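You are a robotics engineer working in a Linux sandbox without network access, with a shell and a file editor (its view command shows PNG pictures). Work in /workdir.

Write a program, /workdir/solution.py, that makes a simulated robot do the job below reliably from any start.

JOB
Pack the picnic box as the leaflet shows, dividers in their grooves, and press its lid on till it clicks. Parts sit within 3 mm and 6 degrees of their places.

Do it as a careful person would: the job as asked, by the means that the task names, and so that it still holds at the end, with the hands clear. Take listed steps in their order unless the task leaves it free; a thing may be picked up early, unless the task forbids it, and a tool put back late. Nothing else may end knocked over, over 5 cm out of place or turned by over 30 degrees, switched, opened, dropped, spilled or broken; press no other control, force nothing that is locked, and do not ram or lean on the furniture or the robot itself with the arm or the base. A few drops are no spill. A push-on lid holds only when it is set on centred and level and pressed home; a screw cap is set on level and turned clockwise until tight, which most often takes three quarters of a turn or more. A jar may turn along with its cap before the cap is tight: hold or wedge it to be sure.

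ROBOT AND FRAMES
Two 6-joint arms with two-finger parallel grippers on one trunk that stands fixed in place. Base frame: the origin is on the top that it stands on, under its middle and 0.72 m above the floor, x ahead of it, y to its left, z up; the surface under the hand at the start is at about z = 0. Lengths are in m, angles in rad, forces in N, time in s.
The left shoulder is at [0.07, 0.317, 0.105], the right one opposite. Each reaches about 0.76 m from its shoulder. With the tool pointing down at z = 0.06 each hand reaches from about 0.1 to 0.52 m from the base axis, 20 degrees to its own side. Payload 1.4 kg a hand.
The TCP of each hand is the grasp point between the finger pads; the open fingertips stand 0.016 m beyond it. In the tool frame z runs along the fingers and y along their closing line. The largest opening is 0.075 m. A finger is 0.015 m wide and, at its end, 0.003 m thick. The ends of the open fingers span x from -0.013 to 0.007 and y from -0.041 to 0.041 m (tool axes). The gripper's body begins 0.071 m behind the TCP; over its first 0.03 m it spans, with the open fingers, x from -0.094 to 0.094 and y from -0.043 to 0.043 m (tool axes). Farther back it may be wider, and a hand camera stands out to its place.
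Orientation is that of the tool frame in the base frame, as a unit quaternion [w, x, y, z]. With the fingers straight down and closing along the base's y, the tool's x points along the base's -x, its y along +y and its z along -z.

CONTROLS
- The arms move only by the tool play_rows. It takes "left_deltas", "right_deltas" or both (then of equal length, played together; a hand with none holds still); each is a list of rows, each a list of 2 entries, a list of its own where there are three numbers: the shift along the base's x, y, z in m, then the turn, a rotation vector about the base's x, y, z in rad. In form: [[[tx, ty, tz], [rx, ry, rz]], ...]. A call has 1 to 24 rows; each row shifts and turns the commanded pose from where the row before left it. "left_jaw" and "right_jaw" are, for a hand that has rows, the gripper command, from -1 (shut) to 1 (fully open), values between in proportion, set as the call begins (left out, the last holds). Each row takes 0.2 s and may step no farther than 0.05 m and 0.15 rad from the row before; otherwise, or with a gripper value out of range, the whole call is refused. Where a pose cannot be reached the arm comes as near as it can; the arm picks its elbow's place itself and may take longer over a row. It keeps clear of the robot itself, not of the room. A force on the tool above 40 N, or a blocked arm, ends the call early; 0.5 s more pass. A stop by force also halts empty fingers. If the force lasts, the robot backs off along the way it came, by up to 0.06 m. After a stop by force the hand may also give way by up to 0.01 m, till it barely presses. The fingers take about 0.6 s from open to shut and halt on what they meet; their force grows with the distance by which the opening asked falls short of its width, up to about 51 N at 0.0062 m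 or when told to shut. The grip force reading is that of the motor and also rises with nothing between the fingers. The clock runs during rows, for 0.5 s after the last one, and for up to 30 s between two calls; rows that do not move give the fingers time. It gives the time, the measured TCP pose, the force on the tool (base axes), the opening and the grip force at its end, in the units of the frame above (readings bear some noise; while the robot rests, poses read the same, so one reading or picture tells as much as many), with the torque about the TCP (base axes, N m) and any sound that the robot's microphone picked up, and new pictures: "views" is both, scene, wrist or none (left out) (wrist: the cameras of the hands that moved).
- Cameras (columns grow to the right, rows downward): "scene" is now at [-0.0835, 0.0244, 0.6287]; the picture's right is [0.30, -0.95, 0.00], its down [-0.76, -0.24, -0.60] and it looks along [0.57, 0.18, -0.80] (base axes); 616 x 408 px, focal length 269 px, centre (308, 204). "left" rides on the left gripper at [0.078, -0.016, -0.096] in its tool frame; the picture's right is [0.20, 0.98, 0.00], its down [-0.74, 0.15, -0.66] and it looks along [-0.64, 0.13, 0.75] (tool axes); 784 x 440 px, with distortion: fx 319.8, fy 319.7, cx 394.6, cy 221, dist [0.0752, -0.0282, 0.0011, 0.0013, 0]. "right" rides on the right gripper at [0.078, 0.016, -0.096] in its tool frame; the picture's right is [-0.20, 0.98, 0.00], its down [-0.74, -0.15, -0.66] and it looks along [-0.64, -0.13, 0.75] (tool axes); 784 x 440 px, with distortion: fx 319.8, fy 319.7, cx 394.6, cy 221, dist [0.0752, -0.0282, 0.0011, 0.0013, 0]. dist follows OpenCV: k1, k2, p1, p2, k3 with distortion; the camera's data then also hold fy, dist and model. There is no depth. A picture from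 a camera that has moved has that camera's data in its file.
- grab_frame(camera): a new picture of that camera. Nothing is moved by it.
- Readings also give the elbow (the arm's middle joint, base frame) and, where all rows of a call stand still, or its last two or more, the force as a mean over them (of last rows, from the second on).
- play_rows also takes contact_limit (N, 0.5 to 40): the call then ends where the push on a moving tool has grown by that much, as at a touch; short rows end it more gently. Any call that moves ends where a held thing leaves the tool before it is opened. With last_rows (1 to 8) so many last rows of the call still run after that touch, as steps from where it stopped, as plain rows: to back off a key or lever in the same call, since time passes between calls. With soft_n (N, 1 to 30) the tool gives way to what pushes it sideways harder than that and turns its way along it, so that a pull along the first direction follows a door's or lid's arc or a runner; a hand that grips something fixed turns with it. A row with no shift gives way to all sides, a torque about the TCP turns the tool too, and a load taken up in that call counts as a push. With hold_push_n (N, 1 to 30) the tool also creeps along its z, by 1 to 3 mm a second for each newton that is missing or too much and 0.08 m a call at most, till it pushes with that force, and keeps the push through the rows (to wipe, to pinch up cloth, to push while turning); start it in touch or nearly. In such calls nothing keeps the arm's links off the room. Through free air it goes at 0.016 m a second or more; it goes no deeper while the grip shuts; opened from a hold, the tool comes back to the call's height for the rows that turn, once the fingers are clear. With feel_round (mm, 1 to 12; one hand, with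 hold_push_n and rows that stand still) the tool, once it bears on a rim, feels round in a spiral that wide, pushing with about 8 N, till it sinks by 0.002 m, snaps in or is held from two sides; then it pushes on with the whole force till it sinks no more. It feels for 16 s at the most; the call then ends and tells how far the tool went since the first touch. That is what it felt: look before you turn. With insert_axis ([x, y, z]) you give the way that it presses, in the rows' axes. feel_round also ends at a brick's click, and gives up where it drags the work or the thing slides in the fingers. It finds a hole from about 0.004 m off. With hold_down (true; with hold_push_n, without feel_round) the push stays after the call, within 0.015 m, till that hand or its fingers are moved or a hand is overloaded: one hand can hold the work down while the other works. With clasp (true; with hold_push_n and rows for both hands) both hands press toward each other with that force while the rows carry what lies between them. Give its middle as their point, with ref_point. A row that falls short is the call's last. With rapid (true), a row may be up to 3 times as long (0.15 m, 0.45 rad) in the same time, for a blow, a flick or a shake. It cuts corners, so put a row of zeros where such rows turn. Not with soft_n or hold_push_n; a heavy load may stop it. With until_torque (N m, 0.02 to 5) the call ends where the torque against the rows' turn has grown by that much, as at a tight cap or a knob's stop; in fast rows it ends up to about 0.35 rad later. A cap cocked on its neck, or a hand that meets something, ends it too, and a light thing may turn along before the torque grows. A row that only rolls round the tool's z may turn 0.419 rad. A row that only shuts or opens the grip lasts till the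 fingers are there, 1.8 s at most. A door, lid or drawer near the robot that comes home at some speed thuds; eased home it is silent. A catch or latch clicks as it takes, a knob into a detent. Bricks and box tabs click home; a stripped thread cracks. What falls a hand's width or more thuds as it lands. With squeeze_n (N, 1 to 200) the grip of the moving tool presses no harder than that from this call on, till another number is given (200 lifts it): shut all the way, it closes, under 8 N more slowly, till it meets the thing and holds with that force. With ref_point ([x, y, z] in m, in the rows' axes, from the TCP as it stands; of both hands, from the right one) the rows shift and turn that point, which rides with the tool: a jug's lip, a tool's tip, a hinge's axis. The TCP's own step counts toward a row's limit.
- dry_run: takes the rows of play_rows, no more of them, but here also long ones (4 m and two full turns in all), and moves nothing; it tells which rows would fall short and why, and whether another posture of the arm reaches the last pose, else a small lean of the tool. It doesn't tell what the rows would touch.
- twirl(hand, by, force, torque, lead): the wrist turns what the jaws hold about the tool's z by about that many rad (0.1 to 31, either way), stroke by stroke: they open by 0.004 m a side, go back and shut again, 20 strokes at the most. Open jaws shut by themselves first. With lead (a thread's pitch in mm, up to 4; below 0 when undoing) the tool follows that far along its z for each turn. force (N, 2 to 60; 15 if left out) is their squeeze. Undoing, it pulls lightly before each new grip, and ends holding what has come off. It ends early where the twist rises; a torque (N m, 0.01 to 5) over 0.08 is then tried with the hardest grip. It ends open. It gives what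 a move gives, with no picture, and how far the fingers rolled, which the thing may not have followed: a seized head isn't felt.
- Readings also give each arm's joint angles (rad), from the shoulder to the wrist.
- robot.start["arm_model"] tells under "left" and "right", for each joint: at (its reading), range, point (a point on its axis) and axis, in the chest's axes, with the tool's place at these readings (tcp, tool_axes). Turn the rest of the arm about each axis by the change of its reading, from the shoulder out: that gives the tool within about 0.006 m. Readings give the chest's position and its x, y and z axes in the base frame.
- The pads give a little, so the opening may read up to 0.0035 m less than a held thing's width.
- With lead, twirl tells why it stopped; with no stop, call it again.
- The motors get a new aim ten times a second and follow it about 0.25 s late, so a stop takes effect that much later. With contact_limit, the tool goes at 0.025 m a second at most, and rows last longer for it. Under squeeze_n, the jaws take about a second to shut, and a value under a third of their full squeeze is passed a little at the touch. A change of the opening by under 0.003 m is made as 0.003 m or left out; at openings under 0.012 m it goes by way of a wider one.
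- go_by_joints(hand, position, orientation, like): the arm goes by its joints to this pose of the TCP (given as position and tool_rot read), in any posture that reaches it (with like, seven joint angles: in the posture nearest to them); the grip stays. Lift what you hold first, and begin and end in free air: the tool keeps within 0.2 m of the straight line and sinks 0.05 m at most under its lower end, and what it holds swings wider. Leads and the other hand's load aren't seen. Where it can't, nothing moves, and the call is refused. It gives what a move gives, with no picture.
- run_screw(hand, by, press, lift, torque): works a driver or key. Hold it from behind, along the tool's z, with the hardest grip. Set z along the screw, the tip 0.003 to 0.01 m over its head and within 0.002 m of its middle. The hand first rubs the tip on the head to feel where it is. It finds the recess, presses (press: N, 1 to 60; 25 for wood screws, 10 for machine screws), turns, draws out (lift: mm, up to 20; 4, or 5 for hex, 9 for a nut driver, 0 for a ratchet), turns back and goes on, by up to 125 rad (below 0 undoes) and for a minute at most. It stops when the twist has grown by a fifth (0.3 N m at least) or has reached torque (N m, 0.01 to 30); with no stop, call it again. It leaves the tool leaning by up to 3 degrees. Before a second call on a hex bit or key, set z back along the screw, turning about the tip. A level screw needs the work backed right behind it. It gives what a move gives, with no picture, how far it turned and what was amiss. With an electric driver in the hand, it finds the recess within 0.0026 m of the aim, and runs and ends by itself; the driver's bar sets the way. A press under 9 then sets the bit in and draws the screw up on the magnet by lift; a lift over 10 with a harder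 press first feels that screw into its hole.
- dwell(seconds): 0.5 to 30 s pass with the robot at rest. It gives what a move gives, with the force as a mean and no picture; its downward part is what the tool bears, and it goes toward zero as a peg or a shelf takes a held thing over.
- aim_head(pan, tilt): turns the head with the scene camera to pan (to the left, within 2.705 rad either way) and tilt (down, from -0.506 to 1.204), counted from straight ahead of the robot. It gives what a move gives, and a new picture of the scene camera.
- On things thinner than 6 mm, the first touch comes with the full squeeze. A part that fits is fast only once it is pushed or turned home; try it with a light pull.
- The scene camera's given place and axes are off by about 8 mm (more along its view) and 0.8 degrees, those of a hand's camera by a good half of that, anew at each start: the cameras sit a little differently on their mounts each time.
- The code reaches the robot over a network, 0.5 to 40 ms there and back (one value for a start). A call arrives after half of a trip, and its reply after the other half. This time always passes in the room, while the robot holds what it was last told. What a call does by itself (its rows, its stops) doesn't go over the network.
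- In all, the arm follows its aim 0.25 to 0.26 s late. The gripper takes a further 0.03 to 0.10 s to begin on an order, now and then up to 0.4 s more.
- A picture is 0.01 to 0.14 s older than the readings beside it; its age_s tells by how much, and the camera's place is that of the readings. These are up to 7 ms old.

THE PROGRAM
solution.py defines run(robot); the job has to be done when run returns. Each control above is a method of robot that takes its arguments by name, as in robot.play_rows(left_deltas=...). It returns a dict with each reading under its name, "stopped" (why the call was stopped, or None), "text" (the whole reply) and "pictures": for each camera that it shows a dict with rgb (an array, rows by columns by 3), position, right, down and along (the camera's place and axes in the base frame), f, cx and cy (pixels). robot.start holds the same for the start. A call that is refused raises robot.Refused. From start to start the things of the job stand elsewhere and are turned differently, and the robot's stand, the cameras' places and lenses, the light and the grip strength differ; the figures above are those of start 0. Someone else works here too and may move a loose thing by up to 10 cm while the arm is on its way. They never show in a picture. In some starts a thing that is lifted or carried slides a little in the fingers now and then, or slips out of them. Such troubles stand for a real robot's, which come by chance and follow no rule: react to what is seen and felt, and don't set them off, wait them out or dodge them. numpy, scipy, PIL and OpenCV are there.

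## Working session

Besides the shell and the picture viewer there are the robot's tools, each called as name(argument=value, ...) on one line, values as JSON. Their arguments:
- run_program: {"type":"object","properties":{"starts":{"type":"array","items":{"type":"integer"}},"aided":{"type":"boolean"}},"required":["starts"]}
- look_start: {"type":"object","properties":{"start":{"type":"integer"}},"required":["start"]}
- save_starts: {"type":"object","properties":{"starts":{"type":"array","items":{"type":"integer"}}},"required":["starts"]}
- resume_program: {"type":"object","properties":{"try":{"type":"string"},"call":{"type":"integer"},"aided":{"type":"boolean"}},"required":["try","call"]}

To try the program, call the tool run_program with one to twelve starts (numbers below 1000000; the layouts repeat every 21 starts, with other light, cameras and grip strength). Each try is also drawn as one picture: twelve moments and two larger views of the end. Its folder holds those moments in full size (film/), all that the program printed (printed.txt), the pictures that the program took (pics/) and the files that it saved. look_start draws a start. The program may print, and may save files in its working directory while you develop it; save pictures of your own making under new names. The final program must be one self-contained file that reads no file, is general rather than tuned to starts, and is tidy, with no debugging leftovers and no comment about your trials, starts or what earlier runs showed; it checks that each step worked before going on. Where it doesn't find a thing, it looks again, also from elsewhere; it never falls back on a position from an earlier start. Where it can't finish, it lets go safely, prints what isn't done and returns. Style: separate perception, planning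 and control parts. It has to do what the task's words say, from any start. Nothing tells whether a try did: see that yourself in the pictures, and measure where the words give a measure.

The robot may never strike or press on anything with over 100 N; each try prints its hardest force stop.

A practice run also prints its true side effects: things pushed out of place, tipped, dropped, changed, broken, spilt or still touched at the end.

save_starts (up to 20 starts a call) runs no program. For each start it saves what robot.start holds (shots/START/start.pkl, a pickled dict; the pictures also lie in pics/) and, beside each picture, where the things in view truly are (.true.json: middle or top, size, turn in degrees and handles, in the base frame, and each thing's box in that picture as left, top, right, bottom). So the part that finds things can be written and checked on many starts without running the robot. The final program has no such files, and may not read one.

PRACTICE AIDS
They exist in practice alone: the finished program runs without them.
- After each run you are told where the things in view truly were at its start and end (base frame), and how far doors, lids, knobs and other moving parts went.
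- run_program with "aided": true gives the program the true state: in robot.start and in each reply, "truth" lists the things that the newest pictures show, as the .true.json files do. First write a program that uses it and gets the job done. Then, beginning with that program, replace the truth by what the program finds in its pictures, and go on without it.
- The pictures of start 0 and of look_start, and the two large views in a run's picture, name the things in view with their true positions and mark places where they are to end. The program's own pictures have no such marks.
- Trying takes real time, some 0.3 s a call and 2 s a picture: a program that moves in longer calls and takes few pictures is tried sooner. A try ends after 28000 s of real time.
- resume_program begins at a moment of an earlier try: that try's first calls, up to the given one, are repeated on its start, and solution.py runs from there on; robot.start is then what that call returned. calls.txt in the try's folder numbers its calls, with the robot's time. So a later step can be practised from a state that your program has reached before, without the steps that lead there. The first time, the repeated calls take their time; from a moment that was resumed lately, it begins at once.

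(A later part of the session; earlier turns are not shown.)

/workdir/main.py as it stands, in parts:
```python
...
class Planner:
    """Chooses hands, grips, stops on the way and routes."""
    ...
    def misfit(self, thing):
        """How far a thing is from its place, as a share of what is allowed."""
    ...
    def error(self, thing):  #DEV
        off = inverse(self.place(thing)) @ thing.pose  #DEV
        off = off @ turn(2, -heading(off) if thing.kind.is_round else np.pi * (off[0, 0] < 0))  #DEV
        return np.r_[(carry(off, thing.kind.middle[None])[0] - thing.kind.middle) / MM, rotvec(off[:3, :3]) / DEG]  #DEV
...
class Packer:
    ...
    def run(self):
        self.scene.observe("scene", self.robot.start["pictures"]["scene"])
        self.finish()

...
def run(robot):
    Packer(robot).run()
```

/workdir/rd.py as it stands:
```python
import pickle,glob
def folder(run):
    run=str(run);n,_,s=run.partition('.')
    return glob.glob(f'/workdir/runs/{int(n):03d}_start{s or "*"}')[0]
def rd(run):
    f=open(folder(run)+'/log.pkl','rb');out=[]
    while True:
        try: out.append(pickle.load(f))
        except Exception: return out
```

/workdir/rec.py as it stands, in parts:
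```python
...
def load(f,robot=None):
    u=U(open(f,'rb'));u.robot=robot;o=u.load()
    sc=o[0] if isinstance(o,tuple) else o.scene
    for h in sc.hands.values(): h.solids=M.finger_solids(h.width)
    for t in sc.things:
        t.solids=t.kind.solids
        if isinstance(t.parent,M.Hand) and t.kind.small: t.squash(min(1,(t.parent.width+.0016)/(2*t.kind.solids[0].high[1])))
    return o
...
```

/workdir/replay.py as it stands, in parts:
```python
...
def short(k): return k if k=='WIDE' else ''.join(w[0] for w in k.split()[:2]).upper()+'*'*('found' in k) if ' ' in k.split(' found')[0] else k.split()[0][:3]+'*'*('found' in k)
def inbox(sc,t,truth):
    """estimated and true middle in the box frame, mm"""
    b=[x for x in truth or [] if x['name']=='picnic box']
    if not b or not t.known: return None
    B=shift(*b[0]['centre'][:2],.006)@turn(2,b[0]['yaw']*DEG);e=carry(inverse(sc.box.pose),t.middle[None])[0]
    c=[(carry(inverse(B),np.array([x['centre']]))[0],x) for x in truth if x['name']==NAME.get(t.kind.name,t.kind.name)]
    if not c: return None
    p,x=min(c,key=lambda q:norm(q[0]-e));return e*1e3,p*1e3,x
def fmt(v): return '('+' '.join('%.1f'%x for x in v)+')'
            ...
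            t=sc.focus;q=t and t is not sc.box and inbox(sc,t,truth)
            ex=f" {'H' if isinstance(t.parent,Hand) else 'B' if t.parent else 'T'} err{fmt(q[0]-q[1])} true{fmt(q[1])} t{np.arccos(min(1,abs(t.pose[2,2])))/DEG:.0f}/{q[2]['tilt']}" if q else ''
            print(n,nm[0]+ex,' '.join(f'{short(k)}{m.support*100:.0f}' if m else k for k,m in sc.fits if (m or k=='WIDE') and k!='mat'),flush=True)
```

View /workdir/v/a.png

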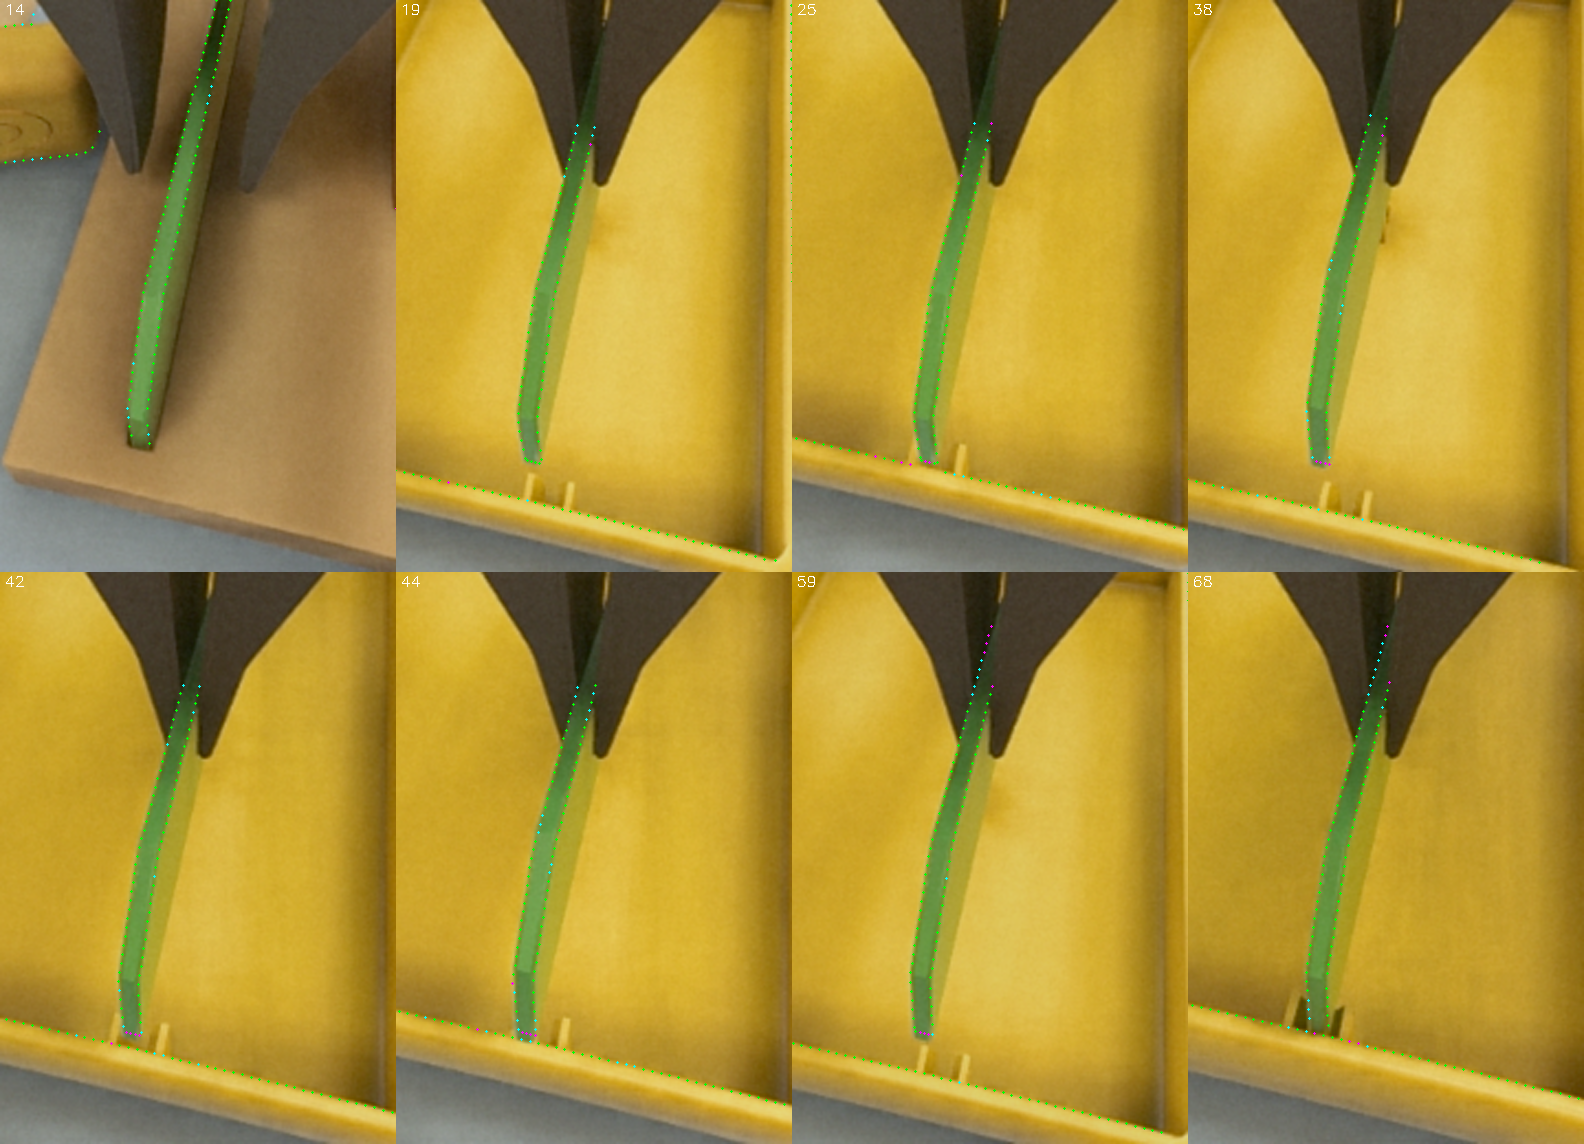

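```bash
cd /workdir; cat > pk.py <<'E'
"""pk.py run.start [first last]: packed things whose estimate is off by more than 1.5 mm or 3 deg (as recorded)"""
import sys,glob,rec
from replay import *
a=[int(x) for x in sys.argv[2:]]+[0,9999][len(sys.argv)-2:];last={}
for f in sorted(glob.glob(folder(sys.argv[1])+'/snap/0*.pkl')):
    n=int(f[-9:-5])
    if not a[0]<=n<=a[1]: continue
    sc,nm,data,truth=rec.load(f);pl=Planner(sc);o=''
    for i,t in enumerate(sc.parts):
        if t.parent is sc.box:
            m=pl.misfit(t);k=sc.things.index(t)
            if abs(min(m,9)-last.get(k,.4))>.3:
                q=inbox(sc,t,truth);last[k]=min(m,9);o+=f' {short(t.kind.name)}{i} {m:.2f} {fmt(pl.error(t))}'+(f' err{fmt(q[0]-q[1])}' if q else '')
    if o: print(n,o)
E
python3 pk.py 15.5 0 335 | cut -c1-230
```

```text
146  rol3 0.07 (-0.0 0.2 0.0 0.3 0.1 -0.0) err(0.3 2.3 0.0)
148  SD1 inf (0.2 0.3 0.1 -0.2 -0.2 -0.0) err(0.1 1.0 0.1) rol3 0.45 (1.0 -0.9 0.2 1.4 0.2 -0.0) err(1.3 1.2 0.2)
150  SD1 0.14 (0.2 0.3 0.1 -0.2 -0.3 0.0)
168  rol4 0.86 (1.8 1.8 0.0 0.2 0.1 -0.0) err(2.1 3.7 0.0)
171  rol3 0.79 (-0.1 -2.2 0.8 1.0 -0.1 -0.0) err(0.1 -0.1 0.8) rol4 0.19 (-0.3 -0.5 0.0 0.8 -0.2 -0.0) err(0.0 1.3 0.0)
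201  rol2 0.72 (-0.7 -1.9 0.8 0.7 0.5 0.0) err(-0.4 -0.5 0.8)
210  rol4 0.63 (-1.2 -1.2 0.8 0.7 -0.1 -0.0) err(-0.9 0.6 0.8)
228  rol5 0.72 (-1.9 -0.5 0.9 0.7 -0.5 0.0) err(-0.6 0.0 0.9)
260  BC6 1.33 (1.4 2.9 2.3 0.5 -0.7 0.0) err(1.9 0.8 2.8)
268  BC6 0.97 (0.5 1.8 2.2 -0.1 0.1 0.0) err(0.9 -0.3 2.7)
281  BC6 0.13 (0.4 0.1 -0.0 -0.1 0.3 -0.0) err(0.8 -1.0 0.5) PC8 1.24 (-2.9 -2.2 0.8 1.8 0.1 -0.0) err(-0.4 -0.3 1.3)
283  BC6 1.02 (0.7 0.1 3.0 -0.1 -0.3 0.0) err(1.1 -1.1 3.5)
287  BC6 0.72 (-0.2 0.3 2.1 0.0 0.4 0.0) err(0.3 -0.8 2.6)
292  rol3 28.29 (-43.8 -72.5 5.6 -35.0 -113.0 -110.4) err(-1.5 -71.1 5.6)
296  BC6 1.55 (-1.3 -2.0 4.0 -0.6 0.4 -0.0) err(-0.9 -3.1 4.5)
298  BC6 1.11 (-1.1 -1.1 2.9 -0.3 0.6 -0.0) err(-0.7 -2.2 3.4)
302  SD1 2.62 (-4.1 4.7 4.8 -2.3 -4.1 2.8) err(-4.3 -3.3 4.8) rol2 1.40 (-0.4 -2.8 3.1 0.8 0.3 -0.0) err(-0.1 -1.4 3.1) BC6 1.60 (-0.3 -0.9 4.7 -1.4 2.2 -0.0) err(0.1 -2.0 5.2)
306  SD1 3.22 (-4.2 5.9 6.4 -1.6 -3.3 2.4) err(-5.5 -3.4 6.4) rol2 1.07 (-0.3 -2.3 2.3 0.8 0.5 0.0) err(-0.1 -0.9 2.3) BC6 1.27 (-0.2 -0.5 3.8 -1.4 2.2 -0.0) err(0.2 -1.6 4.3)
308  SD1 2.28 (-3.4 4.5 3.9 -3.1 -5.5 3.5) err(-4.1 -2.6 3.9)
310  PC8 0.69 (-1.5 -1.4 -0.4 0.8 -0.3 -0.0) err(1.0 0.5 0.1)
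312  rol2 0.77 (-0.2 -2.0 1.1 0.3 0.1 -0.0) err(0.0 -0.6 1.1)
318  rol4 1.17 (-0.2 -2.3 2.7 0.6 -0.4 0.0) err(0.0 -1.4 2.7)
320  rol4 0.73 (-0.2 -1.5 1.6 0.6 -0.3 -0.0) err(0.1 -0.6 1.6) BC6 0.42 (0.5 0.1 1.2 -1.3 1.6 -0.0) err(0.9 -1.0 1.7)
323  SD1 inf (-3.4 4.4 3.8 -3.1 -5.5 3.5) err(-4.0 -2.6 3.8) rol2 0.34 (-0.7 -0.8 -0.0 0.4 0.4 0.0) err(-0.4 1.6 -0.0)
325  SD1 2.15 (-3.2 4.3 3.3 -3.3 -5.8 3.7) err(-3.8 -2.5 3.3)
329  SD1 inf (-3.6 -3.5 4.0 8.2 -4.1 -1.5) err(3.9 -2.8 4.0)
331  SD1 2.02 (2.2 2.5 -5.1 4.6 -1.0 -0.1) err(-2.0 2.9 -5.1)
333  SD1 0.48 (0.2 1.2 -0.8 -0.2 -0.5 0.2) err(-0.7 1.0 -0.8)
```

```bash
cd /workdir; ls; wc -l src/*.py; cat src/f_control.py
```

```text
__pycache__
a.py
b.py
ba0.py
build.py
col.py
dev.py
e.py
fing.py
fit0.py
held.py
jt.py
lag.py
lag2.py
lg.py
lg.sh
main.py
mont.py
pics
pk.py
rd.py
rec.py
rect.py
replay.py
runs
rv.py
shots
snap.py
sol_rec.py
solution.py
src
start0
sub.py
t_fing.py
t_fing2.py
t_log.py
t_plan.py
t_scene.py
tr.py
tune.py
v
viz.py
zm.py
zoom.py
   91 src/a_geom.py
  238 src/b_parts.py
  253 src/c_image.py
  561 src/d_scene.py
  334 src/e_plan.py
  437 src/f_control.py
 1914 total
# ======================================================================================
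# Control: moving an arm
# ======================================================================================

class Setback(Exception):
    """A step did not work out and has to be begun again."""


class Arm:
    """Moves one hand, and passes on to the scene what the robot reports."""

    STRIDE, SWING, ROWS = 0.04, 0.14, 24
    STICTION = np.array([6, 7, 12, 10, 7, 6]) * 1e-3    # how far a joint's aim may stray before it follows
    SETTLING = (2.2, -1.6, 1.05, -0.5, 0)

    def __init__(self, robot, planner, hand):
        self.robot, self.planner, self.scene, self.hand = robot, planner, planner.scene, hand
        self.command, self.settled, self.reply = hand.reading, 1, {}

    def _length(self, step):
        return max(norm(step[:3]) / self.STRIDE, norm(step[3:]) / self.SWING)

    def play(self, *readings, still=0, opening=None, **options):
        """Lead the arm through readings, a row or more for each."""
        name, rows = self.hand.name, []
        for start, end in zip((self.command, *readings), readings):
            step = step_between(start, end)
            count = int(self._length(step)) + 1
            rows += [(step / count).reshape(2, 3).tolist()] * count
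        rows += [[[0, 0, 0], [0, 0, 0]]] * still
        if opening is not None:
            options[name + "_jaw"] = float(np.clip(2 * opening / OPEN - 1, -1, 1))
        for first in range(0, len(rows), self.ROWS):
            try:
                self.reply = self.robot.play_rows(**{name + "_deltas": rows[first:first + self.ROWS]}, **options)
            except self.robot.Refused as refusal:
                self.resume()
                raise Setback(str(refusal))
            self.scene.read(self.reply)
            short = any(key.startswith(name + " hand") for key in self.reply)
            if short and readings:
                self.planner.barred.append((self.hand, self.hand.truth(readings[-1])))
            if short or self.reply["stopped"]:
                log("STOP", self.reply["stopped"], [(k, v) for k, v in self.reply.items() if " hand" in k])  #DEV
                self.resume()
                raise Setback(self.reply["stopped"] or "the arm does not reach there")
        self.command = readings[-1] if readings else self.command

    def resume(self):
        """Go on from where the tool has got to."""
        self.command, self.settled = self.hand.reading, 0

    def _reading_for(self, pose):
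        reading = self.hand.reading_for(pose)
        if self.hand.linkage.joints(reading)[2] < Linkage.BEND + 0.08:
            self.planner.barred.append((self.hand, pose))
            raise Setback("the arm would be overstretched")
        return reading

    def _rocked(self, reading, amount):
        """A reading with every joint rocked a little, in the way that shifts the fingertips least."""
        linkage = self.hand.linkage
        joints = linkage.joints(reading)
        ways = np.array(list(itertools.product((1,), *[(1, -1)] * 4, (1,)))) * self.STICTION
        way = ways[norm((linkage.tool(joints + ways) - linkage.tool(joints))[:, :3, 3]).argmin()]
        rocked = (joints + amount * way).clip(np.minimum(linkage.LOW, joints), np.maximum(linkage.HIGH, joints))
        return linkage.tool(rocked) @ inverse(linkage.tool(joints)) @ reading

    def slide(self, pose, settle=True, **options):
        """Go straight to a true pose. Rocking the joints on the way keeps their friction from holding them back."""
        step = step_between(self.command, self._reading_for(pose))
        count = int(max(norm(step[:3]) / (9 * MM), norm(step[3:]) / 0.07)) + 1
        amounts = [1.6 * (-1) ** (count - k) for k in range(1, count)] + list(self.SETTLING if settle else [0])
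        way = [self._rocked(stepped(self.command, step * min(k / count, 1)), a) for k, a in enumerate(amounts, 1)]
        self.play(*way, **options)
        lag = step_between(self.command, self.hand.reading)
        log("   slide", lag * 1e3, self.hand.force)  #DEV
        if settle and (norm(lag[:3]) < 2.5 * MM or self.settled == 0):
            self.settled += 1
            self.command = stepped(self.command, lag / min(self.settled, 6))

    def miss(self, pose, lever=25 * MM):
        """How far the worst of the points within a lever's length of the pads is from where it should be."""
        step = step_between(self.hand.pose @ shift(*BITE), pose @ shift(*BITE))
        return max(norm(step[:3]), lever * norm(step[3:]))

    def steer(self, goal, tolerance, lever=25 * MM, rounds=3, watch=(), **options):
        """Slide to a goal, which each look refines, until the tool is seen within the tolerance of it."""
        for _ in range(rounds):
            self.slide(goal(), **options)
            self.look(*watch)
            log("   miss", step_between(self.hand.pose, goal()) * 1e3)  #DEV
            if self.miss(goal(), lever) < tolerance:
                return
        if self.miss(goal(), lever) > tolerance + 3 * MM:
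            raise Setback("the hand does not get where it should")

    def lowest(self, pose):
        """The height of the lowest point of the gripper, or of what it holds, at a tool pose."""
        return carry(pose, load_points(self.hand))[:, 2].min()

    def above(self, pose):
        return raised(self.hand, pose, max(self.planner.cruise() - self.lowest(pose), 0))

    def rise(self):
        if self.lowest(self.hand.pose) < self.planner.cruise() - 8 * MM:
            self.slide(self.above(self.hand.pose), settle=False)

    def travel(self, pose, opening=None):
        """Go over everything on the table to a true pose."""
        self.rise()
        way, kept = self.planner.route(self.hand, self.hand.reading, self._reading_for(pose)), [self.command]
        for reading, after in zip(way[1:], way[2:]):
            if self._length(step_between(kept[-1], after)) >= 1:
                kept.append(reading)
        self.play(*kept[1:], way[-1], still=1, opening=opening)
        log("   travel", step_between(self.hand.pose, pose) * 1e3)  #DEV

    def look(self, *watch):
        """Take a picture, which has to show the watched things."""
        self.scene.observe(self.hand.name, self.robot.grab_frame(camera=self.hand.name)["pictures"][self.hand.name])
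        self.expect(*watch)

    def expect(self, *things):
        for thing in things:
            if not self.scene.shows(thing):
                if thing is not self.hand.held:
                    self.scene.lose(thing)
                raise Setback("the %s is not where it was" % thing.kind.name)

    def grips(self, width, squeeze):
        """Shut the fingers; tells whether they have met something of about this width."""
        self.play(still=1, opening=0, squeeze_n=squeeze)
        log(" shut", self.hand.width * 1e3, width * 1e3, self.reply[self.hand.name + "_gripper_force"])  #DEV
        return 0.55 * width < self.hand.width < 1.2 * width + 3 * MM


# ======================================================================================
# Control: the job
# ======================================================================================

class Packer:
    """Packs the parts one by one, and checks each step by sight or touch."""

    ATTEMPTS = 12

    def __init__(self, robot):
        self.robot, self.scene = robot, Scene(robot.start)
        self.planner = Planner(self.scene)
        self.arms = {hand: Arm(robot, self.planner, hand) for hand in self.planner.hands}
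        self.attempts, self.placings = Counter(), Counter()
        self.packed, self.reviewed, self.closed = set(), False, False
        self.move, self.unseen = None, 0
        self.gaze = robot.start["head pan, tilt"]

    def run(self):
        self.scene.observe("scene", self.robot.start["pictures"]["scene"])
        self.finish()

    def finish(self):
        while (thing := self.upcoming()) and self.attempts[thing] < self.ATTEMPTS:
            checkpoint(self, thing)  #DEV
            self.attempts[thing] += 1
            try:
                self.advance(thing)
            except Setback as setback:
                print("Setback with the %s: %s" % (thing.kind.name, setback))
                log("SETBACK", setback)  #DEV
        self.withdraw()
        undone = [t.kind.name for t in self.scene.parts if t not in self.packed] + ["lid"] * (not self.closed)
        print("Not done: " + ", ".join(undone) if undone else "The box is packed and its lid has clicked home.")

    def leeway(self, thing):
        """The share of the tolerance that a part may use up: little at first, more once it has been set right."""
        return 0.95 if thing in self.packed else min(0.5 + 0.17 * self.placings[thing], 1.2)

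    def upcoming(self):
        """The thing to deal with next; the box itself stands for a look at it from both sides."""
        scene = self.scene
        held = [hand.held for hand in self.arms if hand.held]
        if held or self.closed:
            return held[0] if held else None
        if not self.attempts[scene.lid]:
            part = self.planner.next_part(self.leeway)
            self.packed.update(scene.parts[:scene.parts.index(part)] if part else scene.parts)
            if not scene.box.sure or not (part or self.reviewed):
                return scene.box
            if part:
                return part
        return scene.lid

    def advance(self, thing):
        """Bring a thing one stage nearer to where it belongs."""
        self.steady()
        if thing is self.scene.box:
            return self.review()
        self.reviewed = False
        self.locate(self.scene.box)
        if not isinstance(thing.parent, Hand):
            self.locate(thing)
            if thing.kind is not LID and thing.parent and self.verified(thing):
                return
            self.packed.discard(thing)
            self.pick(thing)
        self.scene.focus, arm = thing, self.arms[thing.parent]
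        if self.move.spot is not None or self.unseen > 1 or not self.planner.set_down(arm.hand, self.planner.delivery(thing), self.move.width):
            self.set_aside(arm)
        elif thing.kind in DIVIDERS:
            self.insert(arm)
        elif thing.kind is LID:
            self.cover(arm)
        else:
            self.put(arm, lambda: self.planner.delivery(thing), self.scene.box)

    def steady(self):
        """Make sure that what should be in a hand still is, and that both hands are clear of the table's things."""
        for hand, arm in self.arms.items():
            if hand.held and not arm.grips(self.move.width, hand.held.kind.squeeze):
                print("The %s has slipped out of the fingers." % hand.held.kind.name)
                self.scene.lose(hand.held)
                arm.play(still=2, opening=OPEN / 2)
            arm.rise()

    def withdraw(self):
        """Set down whatever is still held, and draw both hands back."""
        for hand, arm in self.arms.items():
            for step in (self.steady, lambda: hand.held and self.set_aside(arm), lambda: hand.held and self.lower(arm),
                         lambda: arm.travel(self.planner.parking(hand))):
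                with contextlib.suppress(Setback):
                    step()

    # ---- looking ----------------------------------------------------------------------

    def overview(self, sideways=0.0, down=0.0):
        reply = self.robot.aim_head(pan=self.gaze[0] + sideways, tilt=min(self.gaze[1] + down, 1.2))
        self.scene.read(reply)
        self.scene.observe("scene", reply["pictures"]["scene"])

    def make_way(self, arm, point):
        """Draw the other arm back if it stands near a point."""
        for other in self.arms.values():
            if other is not arm and self.planner.crowds(other.hand, arm.hand, point):
                other.travel(self.planner.parking(other.hand))

    def inspect(self, point, across=np.zeros(3), distance=0.07):
        """Look at a point with the hand that reaches it best, across a direction if one is given."""
        hand, pose = self.planner.viewpoint(point, across, distance)
        arm = self.arms[hand]
        self.make_way(arm, point)
        arm.travel(pose, opening=None if hand.held or hand.width > 20 * MM else OPEN)
        arm.look()
        return arm

    def review(self):
        """Look at the box and what is in it from the long side and from the short side."""
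        box = self.scene.box
        self.locate(box)
        for axis in (0, 1):
            self.inspect(box.middle, box.pose[:3, axis], 0.09)
        self.reviewed = True

    def verified(self, thing):
        """Whether a part in the box is in its place; if that is in doubt, it is looked at from two sides."""
        for axis in (0, 1):
            if self.leeway(thing) < self.planner.misfit(thing) < 2:
                self.inspect(thing.middle, thing.pose[:3, axis] if thing.kind in DIVIDERS else self.scene.box.pose[:3, axis])
        return self.planner.misfit(thing) <= self.leeway(thing)

    def lookouts(self, thing):
        """Look ever more widely for a thing, pausing after each look."""
        yield
        if thing.parent:
            yield self.inspect(thing.middle, thing.pose[:3, 0])
        yield self.overview()
        if thing.known:
            yield self.inspect(thing.middle, distance=0.1)
        for hand, arm in self.arms.items():
            arm.travel(self.planner.parking(hand))
        for sideways, down in ((0, 0), (0.5, -0.15), (-0.6, 0), (0, 0.25)):
            yield self.overview(sideways, down)
        for point in self.planner.beats():
            yield self.inspect(point, distance=0.1)

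    def locate(self, thing):
        """Find a thing and confirm it from close by."""
        self.scene.focus = thing
        for _ in self.lookouts(thing):
            if not thing.lost and not thing.sure:
                count = self.scene.count
                for axis in (0, 1):
                    if not thing.sure:
                        self.inspect(thing.middle, np.zeros(3) if thing.kind.small and not axis else thing.pose[:3, axis])
                if thing.seen > count:
                    thing.sure = True
                else:
                    self.scene.refute(thing)
            if not thing.lost:
                return
        self.scene.phantoms.clear()
        self.attempts[thing] += self.ATTEMPTS // 3
        raise Setback("the %s is not to be found" % thing.kind.name)

    # ---- taking -----------------------------------------------------------------------

    def approach(self, thing):
        """Hover over a thing, ready for the best grip on it as it is seen from there."""
        move = self.planner.choose(thing)
        for _ in range(4):
            if move is None:
                break
            log("pick", thing.kind.name, move.hand.name, np.array(move.cost) * (1, 1e3), thing.middle * 1e3, "tilt %.0f" % (np.arccos(-(thing.pose @ move.tool)[2, 2]) / DEG), move.spot is None)  #DEV
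            arm = self.arms[move.hand]
            self.make_way(arm, thing.middle)
            arm.travel(arm.above(thing.pose @ move.tool), move.opening)
            arm.look(thing)
            move = self.planner.choose(thing, prefer=(move.hand, thing.pose @ move.tool))
            if move and move.hand is arm.hand and arm.miss(arm.above(thing.pose @ move.tool), 0.06) < 25 * MM:
                return arm, move
        self.planner.barred.clear()
        thing.sure = False
        raise Setback("no grip reaches it")

    def pick(self, thing):
        arm, move = self.approach(thing)
        height = carry(thing.pose, thing.kind.points)[:, 2].max() + 7 * MM - arm.lowest(thing.pose @ move.tool)
        arm.steer(lambda: raised(arm.hand, thing.pose @ move.tool, np.clip(height, 10 * MM, 40 * MM)), 3 * MM,
                  watch=[thing], opening=move.opening)
        arm.steer(lambda: thing.pose @ move.tool, 1.8 * MM)
        if not arm.grips(move.width, thing.kind.squeeze):
            arm.play(still=3, opening=move.opening)
            self.scene.lose(thing)
            raise Setback("the fingers did not close on it")
        self.scene.take(arm.hand, thing, inverse(move.tool), move.width)
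        self.move, self.unseen = move, 0
        arm.rise()

    # ---- setting down -----------------------------------------------------------------

    def bring(self, arm, target, parent):
        """Carry the held thing to above a target; gives a function for the tool's pose there, and the room it has."""
        thing, choice = arm.hand.held, self.planner.set_down(arm.hand, target(), self.move.width)
        if choice is None:
            raise Setback("it cannot be set down as it is held")

        def goal(offset=np.eye(4)):
            return target() @ choice[0] @ offset @ inverse(thing.local)

        log("bring room", choice[1] * 1e3)  #DEV
        self.make_way(arm, target()[:3, 3])
        arm.travel(arm.above(goal()))
        arm.look(*[parent] * bool(parent))
        if not self.scene.shows(thing) and self.unseen < 2:
            self.unseen += 1
            raise Setback("it is not seen in the fingers")
        return goal, choice[1]

    def release(self, arm, parent, opening):
        thing = arm.hand.held
        arm.play(still=2, opening=opening)
        self.scene.leave(arm.hand, parent, self.planner.place(thing)[2, 3] if parent else self.scene.level(thing.middle))
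        self.placings[thing] += parent is not None
        arm.rise()
        if thing.kind in DIVIDERS:
            arm = self.inspect(thing.middle, thing.pose[:3, 0])
        else:
            arm.look()
        arm.expect(thing)
        log("DONE", thing.kind.name, "%.2f" % self.planner.misfit(thing), self.planner.error(thing))  #DEV

    def put(self, arm, target, parent):
        goal, room = self.bring(arm, target, parent)
        if parent is None and not self.planner.vacant(arm.hand.held, target()):
            raise Setback("something lies on the spot")
        if parent:
            arm.steer(lambda: shift(z=35 * MM) @ goal(), 1.2 * MM, watch=[parent])
        arm.steer(goal, (1.2 if parent else 2.5) * MM, rounds=2)
        self.release(arm, parent, min(self.move.width + 2 * np.clip(room, 1.2 * MM, 6 * MM), OPEN))

    def set_aside(self, arm):
        """Set the held thing down on a free spot, to be taken again in a better grip."""
        spot, hand = self.move.spot, arm.hand
        if spot is None or not self.planner.vacant(hand.held, spot) or not self.planner.set_down(hand, spot, self.move.width):
            spot = self.move.spot = self.planner.refuge(hand, self.move.width)
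        if spot is None:
            raise Setback("there is no free spot for it")
        self.put(arm, lambda: spot, None)

    def lower(self, arm):
        """Lower the held thing where it is until it touches, and let go."""
        with contextlib.suppress(Setback):
            arm.slide(shift(z=-arm.lowest(arm.hand.pose)) @ arm.hand.pose, settle=False, contact_limit=4)
        self.release(arm, None, OPEN)

    def insert(self, arm):
        """Start the end that lies away from the camera, push it home along the box, then lower the other."""
        thing, box = arm.hand.held, self.scene.box
        goal, _ = self.bring(arm, lambda: self.planner.place(thing), box)
        half, near = thing.kind.half[0], np.sign(thing.local[0, 0])
        dip, clear = (8 * MM, 34 * MM) if thing.kind is LONG_DIVIDER else (0, 37 * MM)

        def stage(height, back, dip):
            pivot = shift(near * half)
            return lambda: goal(shift(near * back, 0, height) @ pivot @ turn(1, -near * dip / half / 2) @ inverse(pivot))

        arm.steer(stage(clear, 2 * MM, dip), 0.9 * MM, 1.5 * half, rounds=4, watch=[box, thing])
        arm.slide(stage(25 * MM, 2 * MM, dip)(), settle=False)
        self.scene.jostle()
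        arm.steer(stage(25 * MM, -0.8 * MM, dip), 1.2 * MM, half, rounds=2)
        for height, back in ((16 * MM, -0.5 * MM), (-1 * MM, 0)):
            arm.slide(stage(height, back, 0)())
            self.scene.jostle()
            arm.look()
            log("   in", "%.1f" % (height * 1e3), self.planner.error(thing))  #DEV
            if arm.hand.force[2] > 7 and (inverse(self.planner.place(thing)) @ thing.pose)[2, 3] > 9 * MM:
                raise Setback("it has not found its grooves")
        self.release(arm, box, 15 * MM)

    def cover(self, arm):
        """Set the lid on, centred and level, and push it down."""
        lid, box = arm.hand.held, self.scene.box
        goal, _ = self.bring(arm, lambda: self.planner.place(lid), box)
        arm.steer(lambda: goal(shift(z=24 * MM)), 2 * MM, 0.1, watch=[box])
        arm.steer(lambda: goal(shift(z=9 * MM)), 1 * MM, 0.1)
        arm.slide(goal(shift(z=2 * MM)))
        arm.look()
        self.push(arm)
        self.release(arm, box, self.move.width + 16 * MM)

    def push(self, arm):
        arm.play(still=20, hold_push_n=28)
        log(arm.reply["text"], list(arm.reply))  #DEV
        self.closed = "click" in arm.reply["text"]
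        arm.resume()


def run(robot):
    Packer(robot).run()
```

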